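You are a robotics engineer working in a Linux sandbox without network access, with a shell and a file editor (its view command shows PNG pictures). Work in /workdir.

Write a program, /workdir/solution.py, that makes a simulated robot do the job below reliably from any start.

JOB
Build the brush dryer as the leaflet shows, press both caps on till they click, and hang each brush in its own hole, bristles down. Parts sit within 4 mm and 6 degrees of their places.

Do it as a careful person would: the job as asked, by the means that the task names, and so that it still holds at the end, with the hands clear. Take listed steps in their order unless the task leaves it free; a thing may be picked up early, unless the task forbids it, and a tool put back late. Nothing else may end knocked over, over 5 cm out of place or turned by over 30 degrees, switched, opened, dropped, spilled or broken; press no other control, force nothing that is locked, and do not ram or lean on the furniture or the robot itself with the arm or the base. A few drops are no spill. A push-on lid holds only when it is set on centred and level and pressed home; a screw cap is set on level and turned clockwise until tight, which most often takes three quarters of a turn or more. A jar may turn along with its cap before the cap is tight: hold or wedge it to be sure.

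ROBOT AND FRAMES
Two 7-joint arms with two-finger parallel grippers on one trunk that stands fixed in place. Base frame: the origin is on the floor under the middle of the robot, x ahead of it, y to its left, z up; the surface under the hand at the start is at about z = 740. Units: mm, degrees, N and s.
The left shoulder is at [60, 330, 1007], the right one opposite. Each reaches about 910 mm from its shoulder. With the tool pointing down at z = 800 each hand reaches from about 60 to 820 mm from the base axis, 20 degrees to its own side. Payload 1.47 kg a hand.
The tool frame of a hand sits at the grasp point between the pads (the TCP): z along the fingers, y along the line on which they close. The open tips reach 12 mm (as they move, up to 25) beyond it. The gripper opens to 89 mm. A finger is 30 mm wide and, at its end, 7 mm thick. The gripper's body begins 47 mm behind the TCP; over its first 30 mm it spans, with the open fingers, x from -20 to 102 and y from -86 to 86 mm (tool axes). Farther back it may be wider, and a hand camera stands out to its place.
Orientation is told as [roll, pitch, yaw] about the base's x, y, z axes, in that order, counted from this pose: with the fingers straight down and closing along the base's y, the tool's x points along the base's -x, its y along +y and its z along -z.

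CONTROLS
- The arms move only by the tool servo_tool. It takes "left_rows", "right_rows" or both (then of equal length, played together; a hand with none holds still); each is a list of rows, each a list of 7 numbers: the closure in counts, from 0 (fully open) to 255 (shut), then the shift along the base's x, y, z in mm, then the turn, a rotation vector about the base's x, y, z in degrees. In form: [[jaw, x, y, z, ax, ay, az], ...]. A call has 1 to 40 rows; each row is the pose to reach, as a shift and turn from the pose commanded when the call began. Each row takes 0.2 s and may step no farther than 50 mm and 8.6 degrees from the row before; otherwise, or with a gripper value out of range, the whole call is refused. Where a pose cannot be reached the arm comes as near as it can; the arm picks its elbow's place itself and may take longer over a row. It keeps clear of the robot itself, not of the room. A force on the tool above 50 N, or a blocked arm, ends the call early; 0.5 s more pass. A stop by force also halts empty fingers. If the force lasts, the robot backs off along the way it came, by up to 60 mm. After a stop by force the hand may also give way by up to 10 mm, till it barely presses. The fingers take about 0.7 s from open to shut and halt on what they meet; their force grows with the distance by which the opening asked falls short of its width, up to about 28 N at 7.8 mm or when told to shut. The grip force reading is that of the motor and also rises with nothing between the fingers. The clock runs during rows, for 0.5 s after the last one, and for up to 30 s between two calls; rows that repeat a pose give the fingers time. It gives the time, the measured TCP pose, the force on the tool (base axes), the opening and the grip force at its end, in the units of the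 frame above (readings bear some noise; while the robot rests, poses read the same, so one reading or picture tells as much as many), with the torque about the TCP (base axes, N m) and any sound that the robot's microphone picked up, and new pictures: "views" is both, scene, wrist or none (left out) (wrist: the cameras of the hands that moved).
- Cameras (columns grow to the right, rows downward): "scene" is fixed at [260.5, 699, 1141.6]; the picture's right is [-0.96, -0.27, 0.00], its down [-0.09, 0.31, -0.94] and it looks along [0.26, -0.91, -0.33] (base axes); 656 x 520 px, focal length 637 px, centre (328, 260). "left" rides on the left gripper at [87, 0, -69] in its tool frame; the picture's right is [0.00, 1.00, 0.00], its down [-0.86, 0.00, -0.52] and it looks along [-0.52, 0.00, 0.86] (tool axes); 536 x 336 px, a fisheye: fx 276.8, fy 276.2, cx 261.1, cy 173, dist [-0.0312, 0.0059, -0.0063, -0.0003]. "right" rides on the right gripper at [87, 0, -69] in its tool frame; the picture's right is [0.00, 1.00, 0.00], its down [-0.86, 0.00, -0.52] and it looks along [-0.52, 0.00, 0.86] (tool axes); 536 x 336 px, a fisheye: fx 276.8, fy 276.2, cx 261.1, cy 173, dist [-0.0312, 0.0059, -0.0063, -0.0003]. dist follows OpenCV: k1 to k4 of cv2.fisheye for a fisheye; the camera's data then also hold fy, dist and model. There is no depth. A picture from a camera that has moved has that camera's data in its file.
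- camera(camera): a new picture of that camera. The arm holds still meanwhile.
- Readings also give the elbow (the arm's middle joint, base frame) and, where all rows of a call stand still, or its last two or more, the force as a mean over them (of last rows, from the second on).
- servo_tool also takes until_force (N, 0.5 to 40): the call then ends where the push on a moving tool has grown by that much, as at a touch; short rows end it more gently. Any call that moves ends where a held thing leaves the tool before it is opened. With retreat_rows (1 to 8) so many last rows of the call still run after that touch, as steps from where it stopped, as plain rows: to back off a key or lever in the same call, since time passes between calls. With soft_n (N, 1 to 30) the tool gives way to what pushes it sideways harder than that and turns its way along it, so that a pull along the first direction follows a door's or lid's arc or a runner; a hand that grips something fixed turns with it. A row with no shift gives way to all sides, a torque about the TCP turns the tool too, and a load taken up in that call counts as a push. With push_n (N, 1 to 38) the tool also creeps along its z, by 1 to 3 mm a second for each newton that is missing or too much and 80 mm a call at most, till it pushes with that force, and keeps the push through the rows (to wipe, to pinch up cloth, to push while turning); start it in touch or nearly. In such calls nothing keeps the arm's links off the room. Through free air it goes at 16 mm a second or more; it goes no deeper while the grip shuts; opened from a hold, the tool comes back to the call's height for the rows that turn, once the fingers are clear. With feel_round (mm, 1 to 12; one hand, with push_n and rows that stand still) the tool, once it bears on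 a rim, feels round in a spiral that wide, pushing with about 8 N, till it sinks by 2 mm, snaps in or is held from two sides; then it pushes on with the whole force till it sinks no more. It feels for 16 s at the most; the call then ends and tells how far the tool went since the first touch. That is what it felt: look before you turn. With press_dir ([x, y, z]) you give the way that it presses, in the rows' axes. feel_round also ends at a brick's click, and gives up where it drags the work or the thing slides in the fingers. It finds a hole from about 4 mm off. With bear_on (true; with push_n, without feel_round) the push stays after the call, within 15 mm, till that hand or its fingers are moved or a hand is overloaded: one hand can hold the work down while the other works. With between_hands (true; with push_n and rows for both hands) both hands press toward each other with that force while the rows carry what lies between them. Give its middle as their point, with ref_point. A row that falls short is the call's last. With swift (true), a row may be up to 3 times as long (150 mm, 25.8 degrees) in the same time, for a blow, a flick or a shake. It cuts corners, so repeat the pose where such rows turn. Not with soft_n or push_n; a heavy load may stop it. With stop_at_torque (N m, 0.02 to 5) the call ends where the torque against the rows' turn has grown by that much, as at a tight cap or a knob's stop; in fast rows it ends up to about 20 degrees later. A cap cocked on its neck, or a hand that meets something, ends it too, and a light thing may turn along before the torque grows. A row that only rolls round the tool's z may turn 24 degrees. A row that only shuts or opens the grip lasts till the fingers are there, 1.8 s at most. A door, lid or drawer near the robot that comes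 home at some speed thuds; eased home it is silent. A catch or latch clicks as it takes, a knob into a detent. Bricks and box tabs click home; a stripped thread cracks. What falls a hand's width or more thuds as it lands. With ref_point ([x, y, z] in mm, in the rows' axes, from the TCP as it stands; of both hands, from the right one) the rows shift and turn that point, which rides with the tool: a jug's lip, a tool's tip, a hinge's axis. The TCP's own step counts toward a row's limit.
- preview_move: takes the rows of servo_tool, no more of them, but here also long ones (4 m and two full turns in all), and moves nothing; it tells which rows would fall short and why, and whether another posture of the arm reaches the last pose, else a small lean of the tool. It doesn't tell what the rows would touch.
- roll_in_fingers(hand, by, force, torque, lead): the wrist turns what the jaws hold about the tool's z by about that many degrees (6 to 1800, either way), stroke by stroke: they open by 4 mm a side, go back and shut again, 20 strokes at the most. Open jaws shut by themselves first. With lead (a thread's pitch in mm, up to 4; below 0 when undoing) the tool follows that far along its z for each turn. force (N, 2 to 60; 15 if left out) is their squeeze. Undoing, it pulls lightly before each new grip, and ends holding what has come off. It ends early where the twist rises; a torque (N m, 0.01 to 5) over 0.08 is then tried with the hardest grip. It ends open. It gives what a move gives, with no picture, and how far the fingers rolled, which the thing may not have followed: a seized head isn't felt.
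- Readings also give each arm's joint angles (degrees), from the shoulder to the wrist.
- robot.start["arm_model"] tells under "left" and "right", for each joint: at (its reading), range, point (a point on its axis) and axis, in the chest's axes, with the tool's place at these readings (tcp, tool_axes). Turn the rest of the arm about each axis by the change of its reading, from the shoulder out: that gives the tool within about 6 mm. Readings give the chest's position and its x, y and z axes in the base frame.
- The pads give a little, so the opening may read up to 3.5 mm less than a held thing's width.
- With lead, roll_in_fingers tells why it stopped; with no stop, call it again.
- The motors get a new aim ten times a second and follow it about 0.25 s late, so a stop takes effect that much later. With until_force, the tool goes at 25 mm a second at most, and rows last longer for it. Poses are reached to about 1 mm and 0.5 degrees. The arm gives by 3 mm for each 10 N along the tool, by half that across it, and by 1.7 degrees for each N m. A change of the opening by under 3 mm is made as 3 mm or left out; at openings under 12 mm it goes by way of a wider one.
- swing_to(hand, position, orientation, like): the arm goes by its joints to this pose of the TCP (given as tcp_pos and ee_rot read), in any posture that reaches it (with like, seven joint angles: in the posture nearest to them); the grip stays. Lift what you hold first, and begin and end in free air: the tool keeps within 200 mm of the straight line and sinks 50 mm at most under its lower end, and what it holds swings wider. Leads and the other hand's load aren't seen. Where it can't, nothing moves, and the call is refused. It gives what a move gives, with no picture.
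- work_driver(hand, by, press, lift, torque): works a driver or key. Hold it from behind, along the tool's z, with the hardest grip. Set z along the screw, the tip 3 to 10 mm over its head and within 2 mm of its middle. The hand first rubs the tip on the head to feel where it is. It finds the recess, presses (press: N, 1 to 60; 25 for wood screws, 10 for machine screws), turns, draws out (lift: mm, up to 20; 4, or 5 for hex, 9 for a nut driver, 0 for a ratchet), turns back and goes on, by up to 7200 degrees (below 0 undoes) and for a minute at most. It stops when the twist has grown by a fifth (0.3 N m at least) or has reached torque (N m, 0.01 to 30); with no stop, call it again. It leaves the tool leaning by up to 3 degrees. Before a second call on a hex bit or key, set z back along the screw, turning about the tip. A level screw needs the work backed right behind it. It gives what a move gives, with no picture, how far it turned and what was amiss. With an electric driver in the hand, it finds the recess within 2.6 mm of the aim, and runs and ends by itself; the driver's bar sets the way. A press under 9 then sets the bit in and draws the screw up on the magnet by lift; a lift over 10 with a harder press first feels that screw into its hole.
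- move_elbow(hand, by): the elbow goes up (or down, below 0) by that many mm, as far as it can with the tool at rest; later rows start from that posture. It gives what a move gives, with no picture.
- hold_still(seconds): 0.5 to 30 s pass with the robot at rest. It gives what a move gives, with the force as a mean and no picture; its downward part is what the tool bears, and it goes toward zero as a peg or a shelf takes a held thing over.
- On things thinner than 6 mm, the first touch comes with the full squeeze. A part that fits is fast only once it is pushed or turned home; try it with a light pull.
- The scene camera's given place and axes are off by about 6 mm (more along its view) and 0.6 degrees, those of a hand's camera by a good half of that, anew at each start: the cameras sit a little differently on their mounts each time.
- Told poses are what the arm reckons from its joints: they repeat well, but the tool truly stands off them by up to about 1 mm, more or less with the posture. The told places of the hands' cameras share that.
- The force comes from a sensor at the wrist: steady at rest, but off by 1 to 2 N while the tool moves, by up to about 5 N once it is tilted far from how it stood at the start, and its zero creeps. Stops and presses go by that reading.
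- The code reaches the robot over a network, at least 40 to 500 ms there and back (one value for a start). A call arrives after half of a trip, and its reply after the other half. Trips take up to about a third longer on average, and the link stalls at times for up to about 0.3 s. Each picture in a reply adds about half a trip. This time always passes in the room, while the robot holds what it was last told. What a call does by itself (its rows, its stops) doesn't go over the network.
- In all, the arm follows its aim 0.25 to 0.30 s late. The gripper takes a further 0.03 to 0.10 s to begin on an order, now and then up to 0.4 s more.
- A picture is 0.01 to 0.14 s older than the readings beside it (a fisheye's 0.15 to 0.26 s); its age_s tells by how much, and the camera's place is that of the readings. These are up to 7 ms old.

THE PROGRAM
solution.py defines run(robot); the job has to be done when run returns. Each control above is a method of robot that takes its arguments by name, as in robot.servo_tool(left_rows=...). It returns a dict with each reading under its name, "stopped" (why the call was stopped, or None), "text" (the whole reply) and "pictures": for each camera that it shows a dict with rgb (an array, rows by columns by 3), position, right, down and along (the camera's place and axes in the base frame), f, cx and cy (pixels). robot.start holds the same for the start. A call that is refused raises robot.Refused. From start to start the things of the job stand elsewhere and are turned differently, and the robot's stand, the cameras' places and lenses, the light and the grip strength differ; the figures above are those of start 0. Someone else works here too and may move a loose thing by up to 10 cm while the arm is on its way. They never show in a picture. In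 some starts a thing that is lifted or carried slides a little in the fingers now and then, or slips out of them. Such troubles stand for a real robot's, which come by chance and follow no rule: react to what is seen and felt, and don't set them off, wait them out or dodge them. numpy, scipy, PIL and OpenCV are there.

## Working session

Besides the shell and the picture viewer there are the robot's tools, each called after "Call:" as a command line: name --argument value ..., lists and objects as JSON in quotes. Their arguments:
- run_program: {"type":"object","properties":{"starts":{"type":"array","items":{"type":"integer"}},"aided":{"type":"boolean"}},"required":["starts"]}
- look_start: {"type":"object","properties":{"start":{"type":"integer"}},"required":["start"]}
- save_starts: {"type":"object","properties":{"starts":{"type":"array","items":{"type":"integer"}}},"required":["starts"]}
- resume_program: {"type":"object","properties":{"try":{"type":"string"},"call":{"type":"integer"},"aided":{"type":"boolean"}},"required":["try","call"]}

Start 0 reads:
time: 0.0
left_tcp_pos: [387.6, 54.6, 1094.4]
left_ee_rot: [0.0, 0.0, 0.0]
left_contact_force: [0.0, 0.0, 0.0]
left_wrist_torque: [0.0, 0.0, 0.0]
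left_finger_gap: 88.8
left_gripper_force: 0.0
left_joint angles: [37.2, -9.6, 2.6, 106.4, 0.4, 83.2, -140.4]
left_elbow: [60.0, 327.0, 1304.8]
right_tcp_pos: [421.7, -327.8, 1027.7]
right_ee_rot: [0.0, 0.0, 0.0]
right_contact_force: [0.0, 0.0, 0.0]
right_wrist_torque: [0.0, 0.0, 0.0]
right_finger_gap: 88.8
right_gripper_force: 0.0
right_joint angles: [-59.3, -36.4, 46.3, 128.0, 25.9, 80.1, 156.0]
right_elbow: [19.0, -185.9, 1264.1]
chest position: [-0.0, 0.1, 1006.9]
chest axes: [[1.0, 0.0004, 0.0], [-0.0004, 1.0, 0.0], [0.0, 0.0, 1.0]]
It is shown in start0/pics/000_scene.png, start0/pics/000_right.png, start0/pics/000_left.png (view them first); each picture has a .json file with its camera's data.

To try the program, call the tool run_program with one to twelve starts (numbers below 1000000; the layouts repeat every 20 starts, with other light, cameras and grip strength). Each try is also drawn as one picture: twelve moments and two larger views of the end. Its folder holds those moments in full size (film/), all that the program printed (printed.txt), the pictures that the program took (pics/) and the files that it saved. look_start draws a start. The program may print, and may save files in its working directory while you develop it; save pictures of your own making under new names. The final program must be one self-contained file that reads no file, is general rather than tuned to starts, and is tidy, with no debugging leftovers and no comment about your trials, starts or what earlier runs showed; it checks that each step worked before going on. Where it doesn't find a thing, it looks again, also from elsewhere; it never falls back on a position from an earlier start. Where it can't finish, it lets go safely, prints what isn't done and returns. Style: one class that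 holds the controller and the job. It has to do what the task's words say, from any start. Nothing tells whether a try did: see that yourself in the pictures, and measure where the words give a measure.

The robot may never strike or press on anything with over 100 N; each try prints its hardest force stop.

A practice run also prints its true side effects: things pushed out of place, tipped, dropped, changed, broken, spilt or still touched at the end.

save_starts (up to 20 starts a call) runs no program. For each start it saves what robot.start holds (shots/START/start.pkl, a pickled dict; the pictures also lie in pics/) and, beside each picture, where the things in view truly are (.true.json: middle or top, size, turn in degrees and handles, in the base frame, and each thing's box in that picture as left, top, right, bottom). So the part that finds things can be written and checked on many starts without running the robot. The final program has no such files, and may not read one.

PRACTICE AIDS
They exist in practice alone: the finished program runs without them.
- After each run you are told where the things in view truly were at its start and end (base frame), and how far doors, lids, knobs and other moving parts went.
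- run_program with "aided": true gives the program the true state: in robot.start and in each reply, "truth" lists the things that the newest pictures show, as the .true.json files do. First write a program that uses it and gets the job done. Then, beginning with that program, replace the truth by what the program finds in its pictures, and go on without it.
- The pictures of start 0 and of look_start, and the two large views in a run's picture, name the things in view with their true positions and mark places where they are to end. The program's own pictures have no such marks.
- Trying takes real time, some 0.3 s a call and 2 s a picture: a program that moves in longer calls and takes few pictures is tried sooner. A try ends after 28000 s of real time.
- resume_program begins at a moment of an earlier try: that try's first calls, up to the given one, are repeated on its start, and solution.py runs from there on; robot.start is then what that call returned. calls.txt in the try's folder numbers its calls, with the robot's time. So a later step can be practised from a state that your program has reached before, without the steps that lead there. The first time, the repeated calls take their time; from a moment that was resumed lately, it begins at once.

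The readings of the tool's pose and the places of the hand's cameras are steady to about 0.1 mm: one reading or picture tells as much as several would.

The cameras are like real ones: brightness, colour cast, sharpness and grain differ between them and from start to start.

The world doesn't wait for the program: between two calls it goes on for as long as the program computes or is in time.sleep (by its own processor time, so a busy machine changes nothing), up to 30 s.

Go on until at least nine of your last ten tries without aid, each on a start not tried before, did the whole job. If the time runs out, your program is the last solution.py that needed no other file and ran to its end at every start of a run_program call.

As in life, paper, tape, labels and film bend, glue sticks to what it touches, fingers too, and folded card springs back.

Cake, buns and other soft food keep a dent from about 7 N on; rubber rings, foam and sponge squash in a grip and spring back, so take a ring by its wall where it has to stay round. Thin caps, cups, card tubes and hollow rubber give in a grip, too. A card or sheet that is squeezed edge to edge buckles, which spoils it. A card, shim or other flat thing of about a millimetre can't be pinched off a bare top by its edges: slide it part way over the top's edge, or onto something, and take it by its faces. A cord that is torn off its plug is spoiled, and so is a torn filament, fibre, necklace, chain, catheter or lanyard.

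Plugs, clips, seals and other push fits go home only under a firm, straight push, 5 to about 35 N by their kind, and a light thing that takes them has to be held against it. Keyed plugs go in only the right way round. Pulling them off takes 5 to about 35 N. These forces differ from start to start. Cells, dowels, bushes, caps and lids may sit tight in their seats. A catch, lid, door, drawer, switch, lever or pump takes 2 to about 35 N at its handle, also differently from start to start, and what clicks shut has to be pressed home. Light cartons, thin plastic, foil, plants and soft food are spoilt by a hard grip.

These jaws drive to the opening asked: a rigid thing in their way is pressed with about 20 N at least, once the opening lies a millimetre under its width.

```bash
cd /workdir; ls -laR . | head -50; cat start0/pics/*.json; nproc; python3 -V; pip list 2>/dev/null
```

```text
.:
total 16
drwxr-xr-x  4 agent agent 4096 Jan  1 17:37 .
drwxr-xr-x 22 root  root  4096 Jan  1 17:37 ..
drwxr-xr-x  2 agent agent 4096 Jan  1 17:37 pics
drwxr-xr-x  3 agent agent 4096 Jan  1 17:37 start0

./pics:
total 8
drwxr-xr-x 2 agent agent 4096 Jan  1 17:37 .
drwxr-xr-x 4 agent agent 4096 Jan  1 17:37 ..

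./start0:
total 12
drwxr-xr-x 3 agent agent 4096 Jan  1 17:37 .
drwxr-xr-x 4 agent agent 4096 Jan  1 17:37 ..
drwxr-xr-x 2 agent agent 4096 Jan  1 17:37 pics

./start0/pics:
total 956
drwxr-xr-x 2 agent agent   4096 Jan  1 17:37 .
drwxr-xr-x 3 agent agent   4096 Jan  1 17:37 ..
-rw-r--r-- 1 agent agent    272 Jan  1  1970 000_left.json
-rw-r--r-- 1 agent agent 246896 Jan  1  1970 000_left.png
-rw-r--r-- 1 agent agent    273 Jan  1  1970 000_right.json
-rw-r--r-- 1 agent agent 242647 Jan  1  1970 000_right.png
-rw-r--r-- 1 agent agent    196 Jan  1  1970 000_scene.json
-rw-r--r-- 1 agent agent 462237 Jan  1  1970 000_scene.png
{"position": [300.6, 54.7, 1162.0], "right": [-0.0004, 1.0, -0.0011], "down": [0.8558, 0.0009, 0.5174], "along": [0.5174, -0.0006, -0.8558], "f": 276.8, "cx": 261.1, "cy": 173.0, "fy": 276.2, "dist": [-0.0312, 0.0059, -0.0063, -0.0003], "model": "fisheye", "age_s": 0.226}{"position": [334.7, -326.9, 1097.0], "right": [-0.0016, 1.0, -0.0005], "down": [0.8555, 0.0017, 0.5178], "along": [0.5178, 0.0004, -0.8555], "f": 276.8, "cx": 261.1, "cy": 173.0, "fy": 276.2, "dist": [-0.0312, 0.0059, -0.0063, -0.0003], "model": "fisheye", "age_s": 0.239}{"position": [260.5, 699.0, 1141.6], "right": [-0.9622, -0.2725, 0.0], "down": [-0.0891, 0.3147, -0.945], "along": [0.2575, -0.9092, -0.3271], "f": 636.6, "cx": 328.0, "cy": 260.0, "age_s": 0.108}2
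Python 3.13.15
```

View /workdir/start0/pics/000_scene.png

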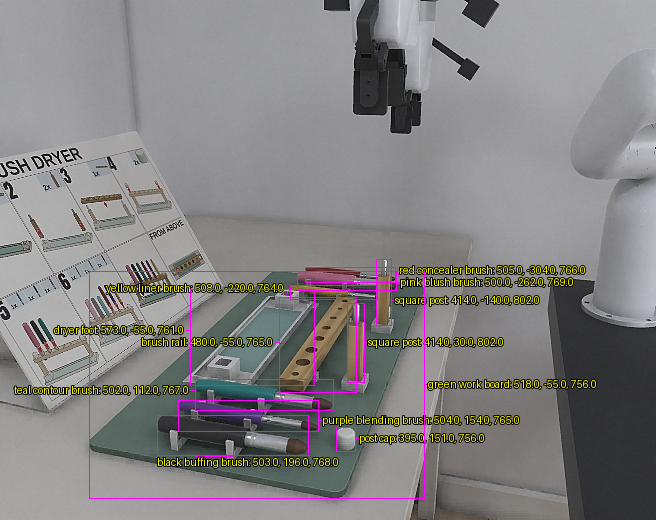

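View /workdir/start0/pics/000_right.png

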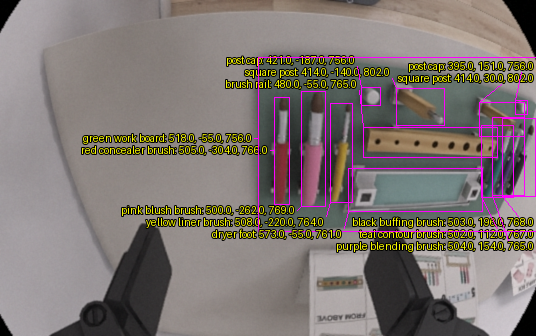

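View /workdir/start0/pics/000_left.png

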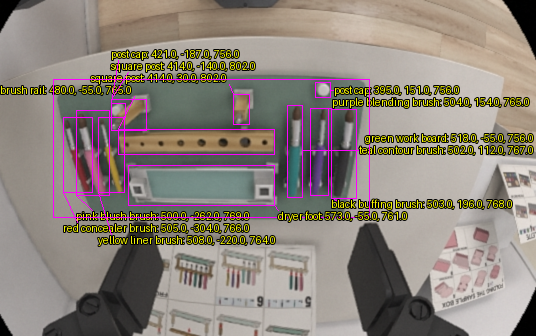

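Call:
save_starts --starts '[0,1,2,3,4,5,6,7,8,9,10,11,12,13,14,15,16,17,18,19]'

```text
shots/0: start.pkl, pics/000_scene.true.json, pics/000_right.true.json, pics/000_left.true.json
shots/1: start.pkl, pics/000_scene.true.json, pics/000_right.true.json, pics/000_left.true.json
shots/2: start.pkl, pics/000_scene.true.json, pics/000_right.true.json, pics/000_left.true.json
shots/3: start.pkl, pics/000_scene.true.json, pics/000_right.true.json, pics/000_left.true.json
shots/4: start.pkl, pics/000_scene.true.json, pics/000_right.true.json, pics/000_left.true.json
shots/5: start.pkl, pics/000_scene.true.json, pics/000_right.true.json, pics/000_left.true.json
shots/6: start.pkl, pics/000_scene.true.json, pics/000_right.true.json, pics/000_left.true.json
shots/7: start.pkl, pics/000_scene.true.json, pics/000_right.true.json, pics/000_left.true.json
shots/8: start.pkl, pics/000_scene.true.json, pics/000_right.true.json, pics/000_left.true.json
shots/9: start.pkl, pics/000_scene.true.json, pics/000_right.true.json, pics/000_left.true.json
shots/10: start.pkl, pics/000_scene.true.json, pics/000_right.true.json, pics/000_left.true.json
shots/11: start.pkl, pics/000_scene.true.json, pics/000_right.true.json, pics/000_left.true.json
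shots/12: start.pkl, pics/000_scene.true.json, pics/000_right.true.json, pics/000_left.true.json
shots/13: start.pkl, pics/000_scene.true.json, pics/000_right.true.json, pics/000_left.true.json
shots/14: start.pkl, pics/000_scene.true.json, pics/000_right.true.json, pics/000_left.true.json
shots/15: start.pkl, pics/000_scene.true.json, pics/000_right.true.json, pics/000_left.true.json
shots/16: start.pkl, pics/000_scene.true.json, pics/000_right.true.json, pics/000_left.true.json
shots/17: start.pkl, pics/000_scene.true.json, pics/000_right.true.json, pics/000_left.true.json
shots/18: start.pkl, pics/000_scene.true.json, pics/000_right.true.json, pics/000_left.true.json
shots/19: start.pkl, pics/000_scene.true.json, pics/000_right.true.json, pics/000_left.true.json
```

```bash
cd /workdir; ls -R shots/0; for f in shots/0/pics/*.true.json; do echo $f; cat $f; echo; done; python3 -c "
import pickle
s=pickle.load(open('shots/0/start.pkl','rb'))
for k,v in s.items():
    if k=='pictures':
        for c,p in v.items(): print(c,{a:(b if a!='rgb' else b.shape) for a,b in p.items()})
    else: print(k,repr(v))
"; python3 -c "import cv2,scipy,numpy,PIL;print(cv2.__version__,scipy.__version__,numpy.__version__,PIL.__version__)"; python3 -c "import matplotlib"; free -g
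```

```text
shots/0:
pics
start.pkl

shots/0/pics:
000_left.json
000_left.png
000_left.true.json
000_right.json
000_right.png
000_right.true.json
000_scene.json
000_scene.png
000_scene.true.json
shots/0/pics/000_left.true.json
{"time_s": 0.0, "things": [{"name": "brush rail", "centre": [480.0, -55.0, 765.0], "size": [264.0, 30.0, 14.0], "yaw": -90.0, "tilt": 0, "foot_top_z": [758.0, 772.0], "box": [118, 129, 274, 154]}, {"name": "square post", "centre": [414.0, 30.0, 802.0], "size": [16.0, 16.0, 109.0], "yaw": -90.0, "tilt": 0, "foot_top_z": [748.0, 857.0], "box": [233, 94, 249, 124]}, {"name": "square post", "centre": [414.0, -140.0, 802.0], "size": [16.0, 16.0, 109.0], "yaw": -90.0, "tilt": 0, "foot_top_z": [748.0, 857.0], "box": [111, 99, 146, 130]}, {"name": "pink blush brush", "centre": [500.0, -262.0, 769.0], "size": [23.0, 23.0, 168.0], "yaw": -90.0, "tilt": 90, "foot_top_z": [757.0, 782.0], "box": [76, 110, 109, 195]}, {"name": "black buffing brush", "centre": [503.0, 196.0, 768.0], "size": [21.0, 21.0, 162.0], "yaw": -90.0, "tilt": 90, "foot_top_z": [757.0, 780.0], "box": [331, 109, 356, 198]}, {"name": "teal contour brush", "centre": [502.0, 112.0, 767.0], "size": [19.0, 19.0, 164.0], "yaw": -90.0, "tilt": 90, "foot_top_z": [757.0, 778.0], "box": [287, 105, 302, 197]}, {"name": "red concealer brush", "centre": [505.0, -304.0, 766.0], "size": [17.0, 17.0, 159.0], "yaw": -90.0, "tilt": 90, "foot_top_z": [757.0, 776.0], "box": [63, 117, 92, 192]}, {"name": "purple blending brush", "centre": [504.0, 154.0, 765.0], "size": [15.0, 15.0, 160.0], "yaw": -90.0, "tilt": 90, "foot_top_z": [757.0, 774.0], "box": [310, 108, 328, 195]}, {"name": "yellow liner brush", "centre": [508.0, -220.0, 764.0], "size": [13.0, 13.0, 153.0], "yaw": -90.0, "tilt": 90, "foot_top_z": [757.0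, 772.0], "box": [98, 117, 124, 192]}, {"name": "post cap", "centre": [395.0, 151.0, 756.0], "size": [19.0, 19.0, 17.0], "yaw": 178.0, "tilt": 0, "foot_top_z": [748.0, 765.0], "box": [315, 82, 330, 97]}, {"name": "post cap", "centre": [421.0, -187.0, 756.0], "size": [19.0, 19.0, 17.0], "yaw": -95.0, "tilt": 0, "foot_top_z": [748.0, 765.0], "box": [111, 103, 125, 117]}, {"name": "green work board", "centre": [518.0, -55.0, 756.0], "size": [560.0, 280.0, 31.0], "yaw": -90.0, "tilt": 0, "foot_top_z": [740.0, 771.0], "box": [53, 79, 369, 217]}, {"name": "dryer foot", "centre": [573.0, -55.0, 761.0], "size": [270.0, 76.0, 26.0], "yaw": -90.0, "tilt": 0, "foot_top_z": [748.0, 774.0], "box": [128, 165, 274, 205]}]}
shots/0/pics/000_right.true.json
{"time_s": 0.0, "things": [{"name": "brush rail", "centre": [480.0, -55.0, 765.0], "size": [264.0, 30.0, 14.0], "yaw": -90.0, "tilt": 0, "foot_top_z": [758.0, 772.0], "box": [363, 127, 497, 157]}, {"name": "square post", "centre": [414.0, 30.0, 802.0], "size": [16.0, 16.0, 109.0], "yaw": -90.0, "tilt": 0, "foot_top_z": [748.0, 857.0], "box": [479, 102, 524, 136]}, {"name": "square post", "centre": [414.0, -140.0, 802.0], "size": [16.0, 16.0, 109.0], "yaw": -90.0, "tilt": 0, "foot_top_z": [748.0, 857.0], "box": [396, 88, 444, 125]}, {"name": "pink blush brush", "centre": [500.0, -262.0, 769.0], "size": [23.0, 23.0, 168.0], "yaw": -90.0, "tilt": 90, "foot_top_z": [757.0, 782.0], "box": [301, 91, 325, 206]}, {"name": "black buffing brush", "centre": [503.0, 196.0, 768.0], "size": [21.0, 21.0, 162.0], "yaw": -90.0, "tilt": 90, "foot_top_z": [757.0, 780.0], "box": [502, 118, 535, 196]}, {"name": "teal contour brush", "centre": [502.0, 112.0, 767.0], "size": [19.0, 19.0, 164.0], "yaw": -90.0, "tilt": 90, "foot_top_z": [757.0, 778.0], "box":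 [481, 125, 513, 197]}, {"name": "red concealer brush", "centre": [505.0, -304.0, 766.0], "size": [17.0, 17.0, 159.0], "yaw": -90.0, "tilt": 90, "foot_top_z": [757.0, 776.0], "box": [274, 97, 289, 204]}, {"name": "purple blending brush", "centre": [504.0, 154.0, 765.0], "size": [15.0, 15.0, 160.0], "yaw": -90.0, "tilt": 90, "foot_top_z": [757.0, 774.0], "box": [492, 117, 524, 195]}, {"name": "yellow liner brush", "centre": [508.0, -220.0, 764.0], "size": [13.0, 13.0, 153.0], "yaw": -90.0, "tilt": 90, "foot_top_z": [757.0, 772.0], "box": [330, 103, 352, 202]}, {"name": "post cap", "centre": [395.0, 151.0, 756.0], "size": [19.0, 19.0, 17.0], "yaw": 178.0, "tilt": 0, "foot_top_z": [748.0, 765.0], "box": [515, 100, 527, 114]}, {"name": "post cap", "centre": [421.0, -187.0, 756.0], "size": [19.0, 19.0, 17.0], "yaw": -95.0, "tilt": 0, "foot_top_z": [748.0, 765.0], "box": [361, 87, 380, 105]}, {"name": "green work board", "centre": [518.0, -55.0, 756.0], "size": [560.0, 280.0, 31.0], "yaw": -90.0, "tilt": 0, "foot_top_z": [740.0, 771.0], "box": [258, 57, 539, 231]}, {"name": "dryer foot", "centre": [573.0, -55.0, 761.0], "size": [270.0, 76.0, 26.0], "yaw": -90.0, "tilt": 0, "foot_top_z": [748.0, 774.0], "box": [348, 168, 482, 211]}]}
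shots/0/pics/000_scene.true.json
{"time_s": 0.0, "things": [{"name": "brush rail", "centre": [480.0, -55.0, 765.0], "size": [264.0, 30.0, 14.0], "yaw": -90.0, "tilt": 0, "foot_top_z": [758.0, 772.0], "box": [279, 297, 356, 392]}, {"name": "square post", "centre": [414.0, 30.0, 802.0], "size": [16.0, 16.0, 109.0], "yaw": -90.0, "tilt": 0, "foot_top_z": [748.0, 857.0], "box": [347, 303, 364, 382]}, {"name": "square post", "centre": [414.0, -140.0, 802.0], "size": [16.0, 16.0, 109.0], "yaw": -90.0, "tilt": 0, "foot_top_z": [748.0, 857.0], "box": [376, 259, 391, 325]}, {"name": "pink blush brush", "centre": [500.0, -262.0, 769.0], "size": [23.0, 23.0, 168.0], "yaw": -90.0, "tilt": 90, "foot_top_z": [757.0, 782.0], "box": [297, 271, 396, 290]}, {"name": "black buffing brush", "centre": [503.0, 196.0, 768.0], "size": [21.0, 21.0, 162.0], "yaw": -90.0, "tilt": 90, "foot_top_z": [757.0, 780.0], "box": [157, 415, 308, 455]}, {"name": "teal contour brush", "centre": [502.0, 112.0, 767.0], "size": [19.0, 19.0, 164.0], "yaw": -90.0, "tilt": 90, "foot_top_z": [757.0, 778.0], "box": [195, 379, 333, 410]}, {"name": "red concealer brush", "centre": [505.0, -304.0, 766.0], "size": [17.0, 17.0, 159.0], "yaw": -90.0, "tilt": 90, "foot_top_z": [757.0, 776.0], "box": [305, 267, 395, 282]}, {"name": "purple blending brush", "centre": [504.0, 154.0, 765.0], "size": [15.0, 15.0, 160.0], "yaw": -90.0, "tilt": 90, "foot_top_z": [757.0, 774.0], "box": [178, 400, 318, 431]}, {"name": "yellow liner brush", "centre": [508.0, -220.0, 764.0], "size": [13.0, 13.0, 153.0], "yaw": -90.0, "tilt": 90, "foot_top_z": [757.0, 772.0], "box": [290, 285, 377, 299]}, {"name": "post cap", "centre": [395.0, 151.0, 756.0], "size": [19.0, 19.0, 17.0], "yaw": 178.0, "tilt": 0, "foot_top_z": [748.0, 765.0], "box": [336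, 427, 355, 451]}, {"name": "post cap", "centre": [421.0, -187.0, 756.0], "size": [19.0, 19.0, 17.0], "yaw": -95.0, "tilt": 0, "foot_top_z": [748.0, 765.0]}, {"name": "green work board", "centre": [518.0, -55.0, 756.0], "size": [560.0, 280.0, 31.0], "yaw": -90.0, "tilt": 0, "foot_top_z": [740.0, 771.0], "box": [89, 271, 424, 498]}, {"name": "dryer foot", "centre": [573.0, -55.0, 761.0], "size": [270.0, 76.0, 26.0], "yaw": -90.0, "tilt": 0, "foot_top_z": [748.0, 774.0], "box": [190, 289, 314, 385]}]}
stopped None
text 'time: 0.0\nleft_tcp_pos: [387.6, 54.6, 1094.4]\nleft_ee_rot: [0.0, 0.0, 0.0]\nleft_contact_force: [0.0, 0.0, 0.0]\nleft_wrist_torque: [0.0, 0.0, 0.0]\nleft_finger_gap: 88.8\nleft_gripper_force: 0.0\nleft_joint angles: [37.2, -9.6, 2.6, 106.4, 0.4, 83.2, -140.4]\nleft_elbow: [60.0, 327.0, 1304.8]\nright_tcp_pos: [421.7, -327.8, 1027.7]\nright_ee_rot: [0.0, 0.0, 0.0]\nright_contact_force: [0.0, 0.0, 0.0]\nright_wrist_torque: [0.0, 0.0, 0.0]\nright_finger_gap: 88.8\nright_gripper_force: 0.0\nright_joint angles: [-59.3, -36.4, 46.3, 128.0, 25.9, 80.1, 156.0]\nright_elbow: [19.0, -185.9, 1264.1]\nchest position: [-0.0, 0.1, 1006.9]\nchest axes: [[1.0, 0.0004, 0.0], [-0.0004, 1.0, 0.0], [0.0, 0.0, 1.0]]'
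time 0.0
left_tcp_pos [387.6, 54.6, 1094.4]
left_ee_rot [0.0, 0.0, 0.0]
left_contact_force [0.0, 0.0, 0.0]
left_wrist_torque [0.0, 0.0, 0.0]
left_finger_gap 88.8
left_gripper_force 0.0
left_joint angles [37.2, -9.6, 2.6, 106.4, 0.4, 83.2, -140.4]
left_elbow [60.0, 327.0, 1304.8]
right_tcp_pos [421.7, -327.8, 1027.7]
right_ee_rot [0.0, 0.0, 0.0]
right_contact_force [0.0, 0.0, 0.0]
right_wrist_torque [0.0, 0.0, 0.0]
right_finger_gap 88.8
right_gripper_force 0.0
right_joint angles [-59.3, -36.4, 46.3, 128.0, 25.9, 80.1, 156.0]
right_elbow [19.0, -185.9, 1264.1]
chest position [-0.0, 0.1, 1006.9]
chest axes [[1.0, 0.0004, 0.0], [-0.0004, 1.0, 0.0], [0.0, 0.0, 1.0]]
scene {'position': array([ 260.5,  699. , 1141.6]), 'right': array([-0.9622, -0.2725,  0.    ]), 'down': array([-0.0891,  0.3147, -0.945 ]), 'along': array([ 0.2575, -0.9092, -0.3271]), 'f': 636.6, 'cx': 328.0, 'cy': 260.0, 'age_s': 0.108, 'rgb': (520, 656, 3)}
right {'position': array([ 334.7, -326.9, 1097. ]), 'right': array([-1.6e-03,  1.0e+00, -5.0e-04]), 'down': array([0.8555, 0.0017, 0.5178]), 'along': array([ 5.178e-01,  4.000e-04, -8.555e-01]), 'f': 276.8, 'cx': 261.1, 'cy': 173.0, 'fy': 276.2, 'dist': array([-0.0312,  0.0059, -0.0063, -0.0003]), 'model': 'fisheye', 'age_s': 0.239, 'rgb': (336, 536, 3)}
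left {'position': array([ 300.6,   54.7, 1162. ]), 'right': array([-4.0e-04,  1.0e+00, -1.1e-03]), 'down': array([0.8558, 0.0009, 0.5174]), 'along': array([ 5.174e-01, -6.000e-04, -8.558e-01]), 'f': 276.8, 'cx': 261.1, 'cy': 173.0, 'fy': 276.2, 'dist': array([-0.0312,  0.0059, -0.0063, -0.0003]), 'model': 'fisheye', 'age_s': 0.226, 'rgb': (336, 536, 3)}
arm_model {'left': {'at': [37.16, -9.65, 2.61, 106.44, 0.45, 83.18, -140.35], 'range': [[-175.0, 175.0], [-116.0, 118.0], [-175.0, 175.0], [-3.0, 181.0], [-175.0, 175.0], [-95.0, 178.0], [-175.0, 175.0]], 'point': [[60.0, 330.0, 0.0], [60.0, 330.0, 0.0], [20.9, 359.7, 288.9], [60.6, 326.5, 297.6], [329.0, 103.1, 334.0], [329.0, 103.1, 334.0], [387.5, 54.5, 237.1]], 'axis': [[0.0, 0.0, -1.0], [0.604, 0.797, 0.0], [0.1336, -0.1012, -0.9859], [0.6392, 0.769, 0.0076], [-0.7642, 0.634, 0.1184], [0.6385, 0.7696, -0.0002], [-0.0001, 0.0003, 1.0]], 'slides': [False, False, False, False, False, False, False], 'tcp': [387.6, 54.5, 87.3], 'tool_axes': [[-1.0, 0.0006, -0.0001], [0.0006, 1.0, -0.0003], [0.0001, -0.0003, -1.0]]}, 'right': {'at': [-59.29, -36.4, 46.31, 127.95, 25.85, 80.08, 156.04], 'range': [[-175.0, 175.0], [-116.0, 118.0], [-175.0, 175.0], [-3.0, 181.0], [-175.0, 175.0], [-95.0, 178.0], [-175.0, 175.0]], 'point': [[60.0, -330.0, 0.0], [60.0, -330.0, 0.0], [-28.8, -180.5, 235.8], [18.7, -186.2, 257.3], [351.8, -297.1, 267.2], [351.8, -297.1, 267.2], [421.3, -327.9, 170.3]], 'axis': [[0.0, 0.0, 1.0], [0.8598, 0.5107, 0.0], [-0.3031, 0.5102, 0.8049], [0.2967, 0.8531, -0.4291], [0.9005, -0.3995, -0.1718], [0.4057, 0.914, 0.0005], [0.0007, 0.0003, -1.0]], 'slides': [False, False, False, False, False, False, False], 'tcp': [421.4, -327.8, 20.5], 'tool_axes': [[-1.0, -0.0005, -0.0007], [-0.0005, 1.0, 0.0003], [0.0007, 0.0003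, -1.0]]}}
4.12.0 1.16.1 2.3.5 12.3.0
               total        used        free      shared  buff/cache   available
Mem:               3           0           3           0           0           3
Swap:              0           0           0Traceback (most recent call last):
  File "<string>", line 1, in <module>
    import matplotlib
ModuleNotFoundError: No module named 'matplotlib'
```

```bash
cd /workdir; mkdir -p v; cat > tools.py <<'E'
import cv2, numpy as np, pickle, json
def grid(ims, cols, scale=1.0):
    ims=[cv2.resize(i,None,fx=scale,fy=scale,interpolation=cv2.INTER_CUBIC if scale>1 else cv2.INTER_AREA) for i in ims]
    h=max(i.shape[0] for i in ims); w=max(i.shape[1] for i in ims)
    rows=(len(ims)+cols-1)//cols
    o=np.zeros((rows*h,cols*w,3),np.uint8)
    for k,i in enumerate(ims):
        o[k//cols*h:k//cols*h+i.shape[0],k%cols*w:k%cols*w+i.shape[1]]=i
    return o
def truth(s):
    d={}
    for c in ('left','right','scene'):
        for t in json.load(open(f'shots/{s}/pics/000_{c}.true.json'))['things']:
            d[(t['name'],tuple(t['centre']))]=t
    return list(d.values())
E
python3 -c "
from tools import *
for s in range(20):
    st=pickle.load(open(f'shots/{s}/start.pkl','rb'))
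    print('---',s,st['left_tcp_pos'],st['right_tcp_pos'],st['chest position'],st['pictures']['scene']['position'])
    print('; '.join(f\"{t['name'].replace(' brush','')} {[int(x) for x in t['centre']]} {[int(x) for x in t['size']]} {int(t['yaw'])}\" for t in sorted(truth(s),key=lambda t:t['name'])) if s<6 else '; '.join(f\"{t['name'].replace(' brush','')} {[int(x) for x in t['centre']]} {int(t['yaw'])}\" for t in sorted(truth(s),key=lambda t:t['name']) if t['name'] in ('dryer foot','green work board')))
cv2.imwrite('v/a.png',grid([cv2.imread(f'shots/{s}/pics/000_scene.png') for s in range(12)],4,0.7))
cv2.imwrite('v/b.png',cv2.resize(cv2.imread('shots/0/pics/000_scene.png')[120:520,0:450],None,fx=3.3,fy=3.3,interpolation=cv2.INTER_CUBIC))
"
```

```text
--- 0 [387.6, 54.6, 1094.4] [421.7, -327.8, 1027.7] [-0.0, 0.1, 1006.9] [ 260.5  699.  1141.6]
black buffing [503, 196, 768] [21, 21, 162] -90; brush rail [480, -55, 765] [264, 30, 14] -90; dryer foot [573, -55, 761] [270, 76, 26] -90; green work board [518, -55, 756] [560, 280, 31] -90; pink blush [500, -262, 769] [23, 23, 168] -90; post cap [395, 151, 756] [19, 19, 17] 178; post cap [421, -187, 756] [19, 19, 17] -95; purple blending [504, 154, 765] [15, 15, 160] -90; red concealer [505, -304, 766] [17, 17, 159] -90; square post [414, 30, 802] [16, 16, 109] -90; square post [414, -140, 802] [16, 16, 109] -90; teal contour [502, 112, 767] [19, 19, 164] -90; yellow liner [508, -220, 764] [13, 13, 153] -90
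--- 1 [390.0, 31.9, 1094.1] [456.5, -373.1, 1037.3] [-0.1, 0.0, 1007.0] [ 103.6  593.4 1237.1]
black buffing [453, 196, 768] [21, 21, 162] -90; brush rail [430, -55, 765] [264, 30, 14] -90; dryer foot [523, -55, 761] [270, 76, 26] -90; dryer leaflet [736, -29, 873] [420, 193, 265] -87; green work board [468, -55, 756] [560, 280, 31] -90; pink blush [450, -262, 769] [23, 23, 168] -90; post cap [289, -123, 749] [19, 19, 17] 106; post cap [282, -167, 749] [19, 19, 17] 150; purple blending [454, 154, 765] [15, 15, 160] -90; red concealer [455, -304, 766] [17, 17, 159] -90; square post [364, 30, 802] [16, 16, 109] -90; square post [364, -140, 802] [16, 16, 109] -90; teal contour [452, 112, 767] [19, 19, 164] -90; yellow liner [458, -220, 764] [13, 13, 153] -90
--- 2 [468.7, 206.6, 989.1] [436.3, -155.7, 1056.6] [-0.1, 0.1, 1006.9] [  70.1  652.  1207.2]
black buffing [553, 296, 768] [21, 21, 162] -90; brush rail [530, 45, 765] [264, 30, 14] -90; dryer foot [623, 45, 761] [270, 76, 26] -90; dryer leaflet [858, 36, 873] [420, 193, 265] -95; green work board [568, 45, 756] [560, 280, 31] -90; pink blush [550, -162, 769] [23, 23, 168] -90; post cap [404, -124, 749] [19, 19, 17] -84; post cap [409, 244, 749] [19, 19, 17] 92; purple blending [554, 254, 765] [15, 15, 160] -90; red concealer [555, -204, 766] [17, 17, 159] -90; square post [464, 130, 802] [16, 16, 109] -90; square post [464, -40, 802] [16, 16, 109] -90; teal contour [552, 212, 767] [19, 19, 164] -90; yellow liner [558, -120, 764] [13, 13, 153] -90
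--- 3 [492.0, 99.4, 1024.0] [372.7, -274.6, 1069.8] [-0.0, 0.0, 1007.0] [ 356.1  776.  1134.6]
black buffing [553, 246, 768] [21, 21, 162] -90; brush rail [530, -5, 765] [264, 30, 14] -90; dryer foot [623, -5, 761] [270, 76, 26] -90; dryer leaflet [853, 26, 873] [420, 193, 265] -99; green work board [568, -5, 756] [560, 280, 31] -90; pink blush [550, -212, 769] [23, 23, 168] -90; post cap [549, 318, 749] [19, 19, 17] -1; post cap [528, -311, 749] [19, 19, 17] -175; purple blending [554, 204, 765] [15, 15, 160] -90; red concealer [555, -254, 766] [17, 17, 159] -90; square post [464, 80, 802] [16, 16, 109] -90; square post [464, -90, 802] [16, 16, 109] -90; teal contour [552, 162, 767] [19, 19, 164] -90; yellow liner [558, -170, 764] [13, 13, 153] -90
--- 4 [495.7, 96.3, 1006.8] [382.7, -259.2, 1083.5] [-0.2, 0.1, 1006.9] [ 189.7  712.6 1131.1]
black buffing [453, 196, 768] [21, 21, 162] -90; brush rail [430, -55, 765] [264, 30, 14] -90; dryer foot [523, -55, 761] [270, 76, 26] -90; dryer leaflet [774, -14, 873] [420, 193, 265] -96; green work board [468, -55, 756] [560, 280, 31] -90; pink blush [450, -262, 769] [23, 23, 168] -90; post cap [345, -92, 756] [19, 19, 17] 93; post cap [304, -14, 749] [19, 19, 17] -116; purple blending [454, 154, 765] [15, 15, 160] -90; red concealer [455, -304, 766] [17, 17, 159] -90; square post [364, 30, 802] [16, 16, 109] -90; square post [364, -140, 802] [16, 16, 109] -90; teal contour [452, 112, 767] [19, 19, 164] -90; yellow liner [458, -220, 764] [13, 13, 153] -90
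--- 5 [449.1, 111.8, 995.5] [420.3, -329.2, 1041.3] [0.1, -0.2, 1006.9] [ 159.4  552.3 1171.3]
black buffing [603, 146, 768] [21, 21, 162] -90; brush rail [580, -105, 765] [264, 30, 14] -90; dryer foot [673, -105, 761] [270, 76, 26] -90; green work board [618, -105, 756] [560, 280, 31] -90; pink blush [600, -312, 769] [23, 23, 168] -90; post cap [453, -253, 749] [19, 19, 17] -105; post cap [482, 66, 756] [19, 19, 17] 40; purple blending [604, 104, 765] [15, 15, 160] -90; red concealer [605, -354, 766] [17, 17, 159] -90; square post [514, -20, 802] [16, 16, 109] -90; square post [514, -190, 802] [16, 16, 109] -90; teal contour [602, 62, 767] [19, 19, 164] -90; yellow liner [608, -270, 764] [13, 13, 153] -90
--- 6 [372.6, 123.2, 1083.6] [525.0, -315.5, 988.2] [-0.0, 0.1, 1007.0] [ 165.  1060.5 1384.8]
dryer foot [573, 45, 761] -90; green work board [518, 45, 756] -90
--- 7 [430.8, 246.8, 1080.3] [447.6, -117.6, 1042.4] [-0.0, -0.0, 1007.1] [  -1.5  796.7 1091.3]
dryer foot [473, 95, 761] -90; green work board [418, 95, 756] -90
--- 8 [378.8, 99.5, 1063.1] [381.5, -262.5, 1094.4] [0.1, 0.2, 1007.0] [ -18.9  961.5 1333.5]
dryer foot [573, -55, 761] -90; green work board [518, -55, 756] -90
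--- 9 [431.9, 167.3, 1025.9] [403.3, -225.6, 1054.5] [0.1, 0.1, 1007.0] [ 351.6  795.5 1116.9]
dryer foot [623, 45, 761] -90; green work board [568, 45, 756] -90
--- 10 [439.0, 145.5, 1010.0] [422.1, -189.6, 1020.6] [-0.0, -0.1, 1006.8] [  31.1  961.6 1273.7]
dryer foot [623, -5, 761] -90; green work board [568, -5, 756] -90
--- 11 [389.2, 46.1, 1094.9] [386.0, -255.3, 1094.5] [-0.1, 0.0, 1006.9] [ 143.8  722.8 1069.2]
dryer foot [523, -55, 761] -90; green work board [468, -55, 756] -90
--- 12 [386.0, 69.9, 1091.1] [404.5, -304.0, 1067.6] [-0.1, 0.0, 1006.9] [ -71.5 1014.9 1145.7]
dryer foot [573, -55, 761] -90; green work board [518, -55, 756] -90
--- 13 [416.3, 201.9, 1058.8] [363.1, -146.6, 1092.4] [-0.1, -0.1, 1007.1] [  62.2  758.4 1195.7]
dryer foot [573, 95, 761] -90; green work board [518, 95, 756] -90
--- 14 [384.5, 71.9, 1053.4] [445.2, -398.1, 1048.8] [-0.1, 0.1, 1007.0] [ 304.3  720.7 1079.3]
dryer foot [523, -55, 761] -90; green work board [468, -55, 756] -90
--- 15 [374.7, 113.4, 1075.5] [392.7, -244.3, 1073.0] [0.1, -0.0, 1007.1] [ 357.6  733.4 1190.5]
dryer foot [523, -5, 761] -90; green work board [468, -5, 756] -90
--- 16 [375.0, 113.3, 1081.7] [413.0, -208.4, 1071.9] [-0.1, -0.1, 1007.3] [ 174.4  690.1 1214.6]
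dryer foot [573, 45, 761] -90; green work board [518, 45, 756] -90
--- 17 [430.9, 168.9, 1020.0] [410.5, -213.5, 1084.2] [0.1, -0.1, 1007.0] [ 246.5  757.2 1146.4]
dryer foot [523, -5, 761] -90; green work board [468, -5, 756] -90
--- 18 [451.6, 101.2, 1052.8] [538.0, -317.7, 993.0] [0.0, 0.0, 1007.0] [  89.5  634.4 1236.7]
dryer foot [523, -5, 761] -90; green work board [468, -5, 756] -90
--- 19 [420.4, 194.4, 1012.7] [429.1, -173.3, 1042.2] [-0.0, -0.1, 1007.0] [ 347.3  764.7 1144.7]
dryer foot [623, 45, 761] -90; green work board [568, 45, 756] -90
```

View /workdir/v/a.png

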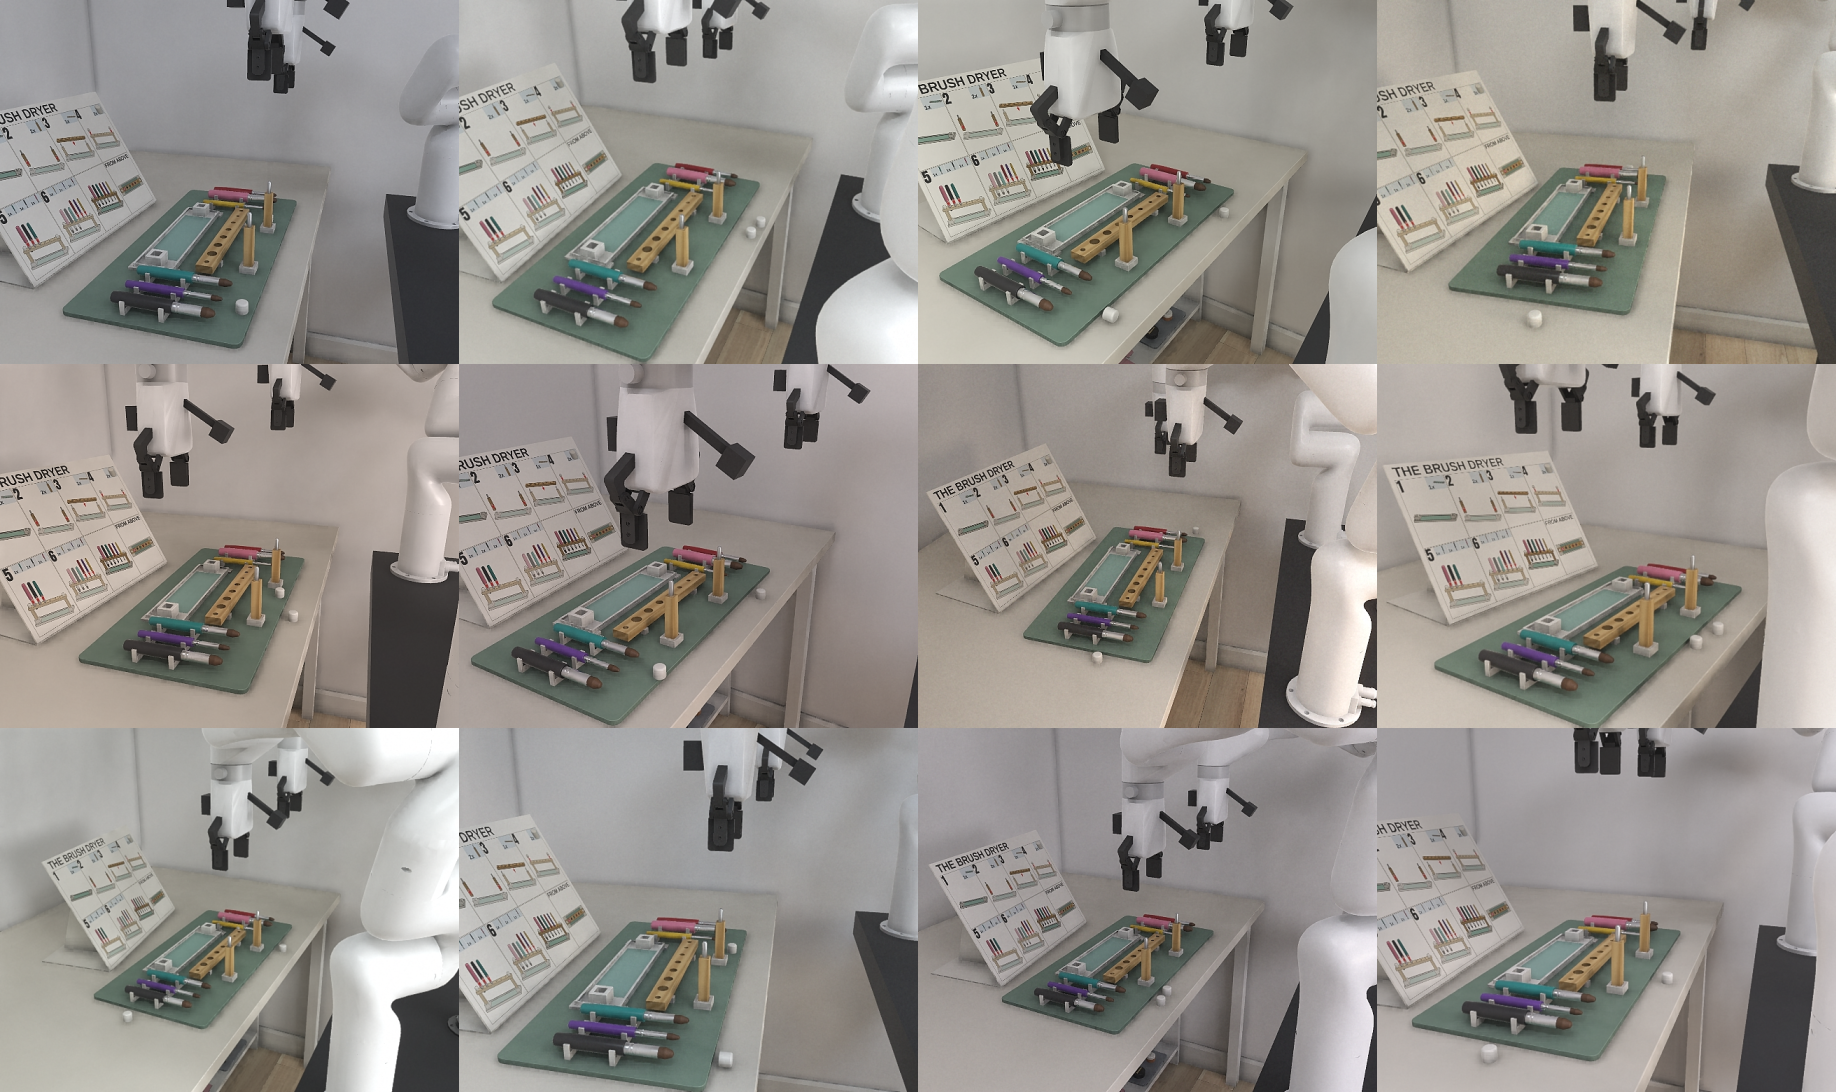

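View /workdir/v/b.png

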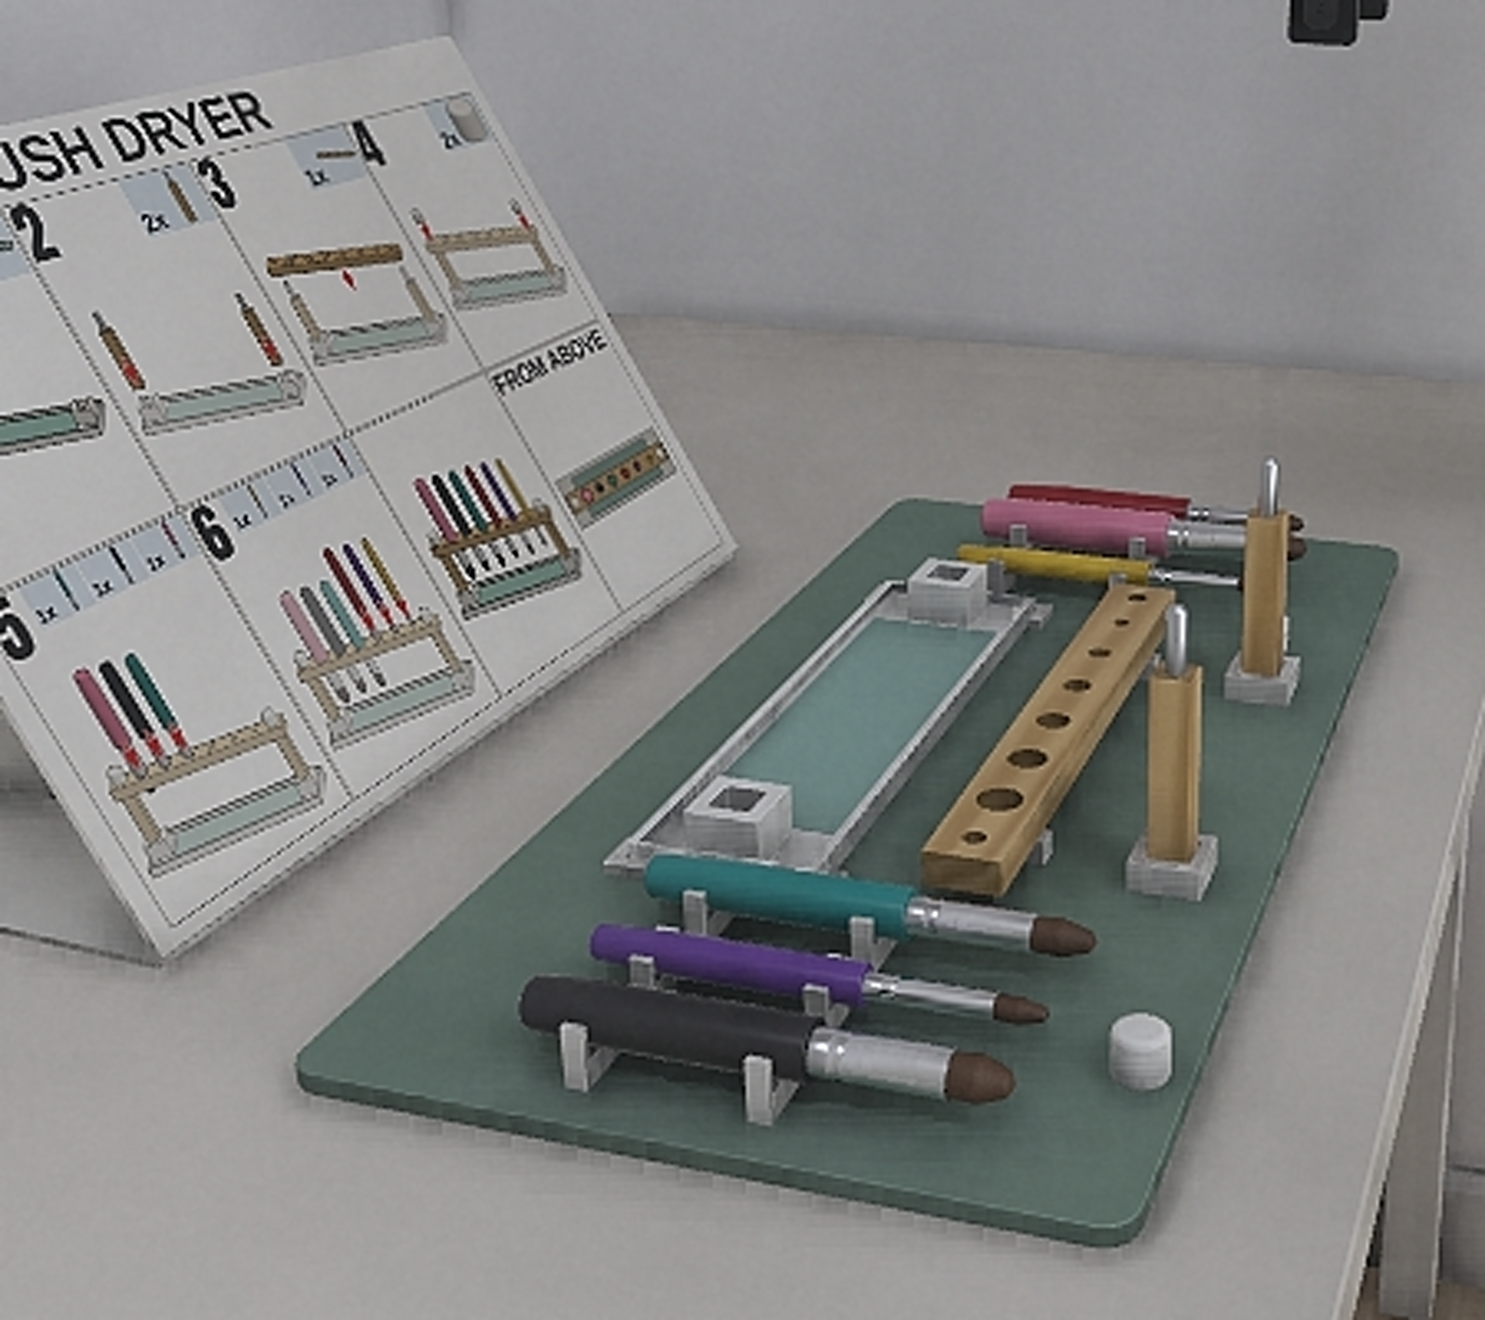

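```bash
cd /workdir; python3 -c "
from tools import *
for s in range(20):
    T=truth(s)
    b=[t for t in T if t['name']=='green work board'][0]['centre']
    print(s,b,[(t['name'].split()[-1] if 'cap' in t['name'] else t['name'],[int(t['centre'][0]-b[0]),int(t['centre'][1]-b[1]),int(t['centre'][2])],t['yaw']) for t in sorted(T,key=lambda t:t['name']) if not any(k in t['name'] for k in ('brush','square','foot','board'))], sorted(set((t['yaw']) for t in T if any(k in t['name'] for k in ('brush','square','foot','board')))), hash(tuple(sorted((t['name'],int(t['centre'][0]-b[0]),int(t['centre'][1]-b[1])) for t in T if any(k in t['name'] for k in ('brush','square','foot','board')))))%1000)
cv2.imwrite('v/a.png',grid([cv2.imread(f'shots/{s}/pics/000_left.png') for s in range(20)],4,0.9))
cv2.imwrite('v/b.png',grid([cv2.imread(f'shots/{s}/pics/000_scene.png') for s in range(12,20)],4,0.7))
"
```

```text
0 [518.0, -55.0, 756.0] [('cap', [-123, 206, 756], 178.0), ('cap', [-97, -132, 756], -95.0)] [-90.0] 61
1 [468.0, -55.0, 756.0] [('dryer leaflet', [268, 26, 873], -87.0), ('cap', [-179, -68, 749], 106.0), ('cap', [-186, -112, 749], 150.0)] [-90.0] 61
2 [568.0, 45.0, 756.0] [('dryer leaflet', [290, -9, 873], -95.0), ('cap', [-164, -169, 749], -84.0), ('cap', [-159, 199, 749], 92.0)] [-90.0] 61
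3 [568.0, -5.0, 756.0] [('dryer leaflet', [285, 31, 873], -99.0), ('cap', [-19, 323, 749], -1.0), ('cap', [-40, -306, 749], -175.0)] [-90.0] 61
4 [468.0, -55.0, 756.0] [('dryer leaflet', [306, 41, 873], -96.0), ('cap', [-123, -37, 756], 93.0), ('cap', [-164, 41, 749], -116.0)] [-90.0] 61
5 [618.0, -105.0, 756.0] [('cap', [-165, -148, 749], -105.0), ('cap', [-136, 171, 756], 40.0)] [-90.0] 61
6 [518.0, 45.0, 756.0] [('cap', [-38, 300, 749], -25.0), ('cap', [-102, -323, 749], 34.0)] [-90.0] 61
7 [418.0, 95.0, 756.0] [('dryer leaflet', [308, -47, 873], -94.0), ('cap', [-156, 15, 749], 108.0), ('cap', [-166, -52, 749], 129.0)] [-90.0] 61
8 [518.0, -55.0, 756.0] [('cap', [20, 313, 749], -168.0), ('cap', [-163, -120, 749], 41.0)] [-90.0] 61
9 [568.0, 45.0, 756.0] [('cap', [-158, 220, 749], -89.0), ('cap', [-121, -142, 756], 75.0)] [-90.0] 61
10 [568.0, -5.0, 756.0] [('cap', [-165, 140, 749], 27.0), ('cap', [-159, 96, 749], -96.0)] [-90.0] 61
11 [468.0, -55.0, 756.0] [('cap', [-13, 316, 749], 76.0), ('cap', [-168, 7, 749], -136.0)] [-90.0] 61
12 [518.0, -55.0, 756.0] [('cap', [-32, 358, 749], 89.0), ('cap', [-99, 29, 756], 66.0)] [-90.0] 61
13 [518.0, 95.0, 756.0] [('cap', [-167, 75, 749], 117.0), ('cap', [-170, -33, 749], 92.0)] [-90.0] 61
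14 [468.0, -55.0, 756.0] [('dryer leaflet', [294, 24, 873], -99.0), ('cap', [-184, -23, 749], 50.0), ('cap', [-105, -124, 756], 78.0)] [-90.0] 61
15 [468.0, -5.0, 756.0] [('cap', [-88, -125, 756], -102.0), ('cap', [-75, -351, 749], 37.0)] [-90.0] 61
16 [518.0, 45.0, 756.0] [('cap', [-130, -173, 756], 133.0), ('cap', [-24, -345, 749], -117.0)] [-90.0] 61
17 [468.0, -5.0, 756.0] [('dryer leaflet', [291, 21, 873], -96.0), ('cap', [-169, -85, 749], 111.0), ('cap', [-86, 120, 756], -86.0)] [-90.0] 61
18 [468.0, -5.0, 756.0] [('dryer leaflet', [273, 31, 873], -85.0), ('cap', [-133, 218, 756], 120.0), ('cap', [-155, -202, 749], -90.0)] [-90.0] 61
19 [568.0, 45.0, 756.0] [('cap', [-159, 64, 749], -171.0), ('cap', [-54, -319, 749], 2.0)] [-90.0] 61
```

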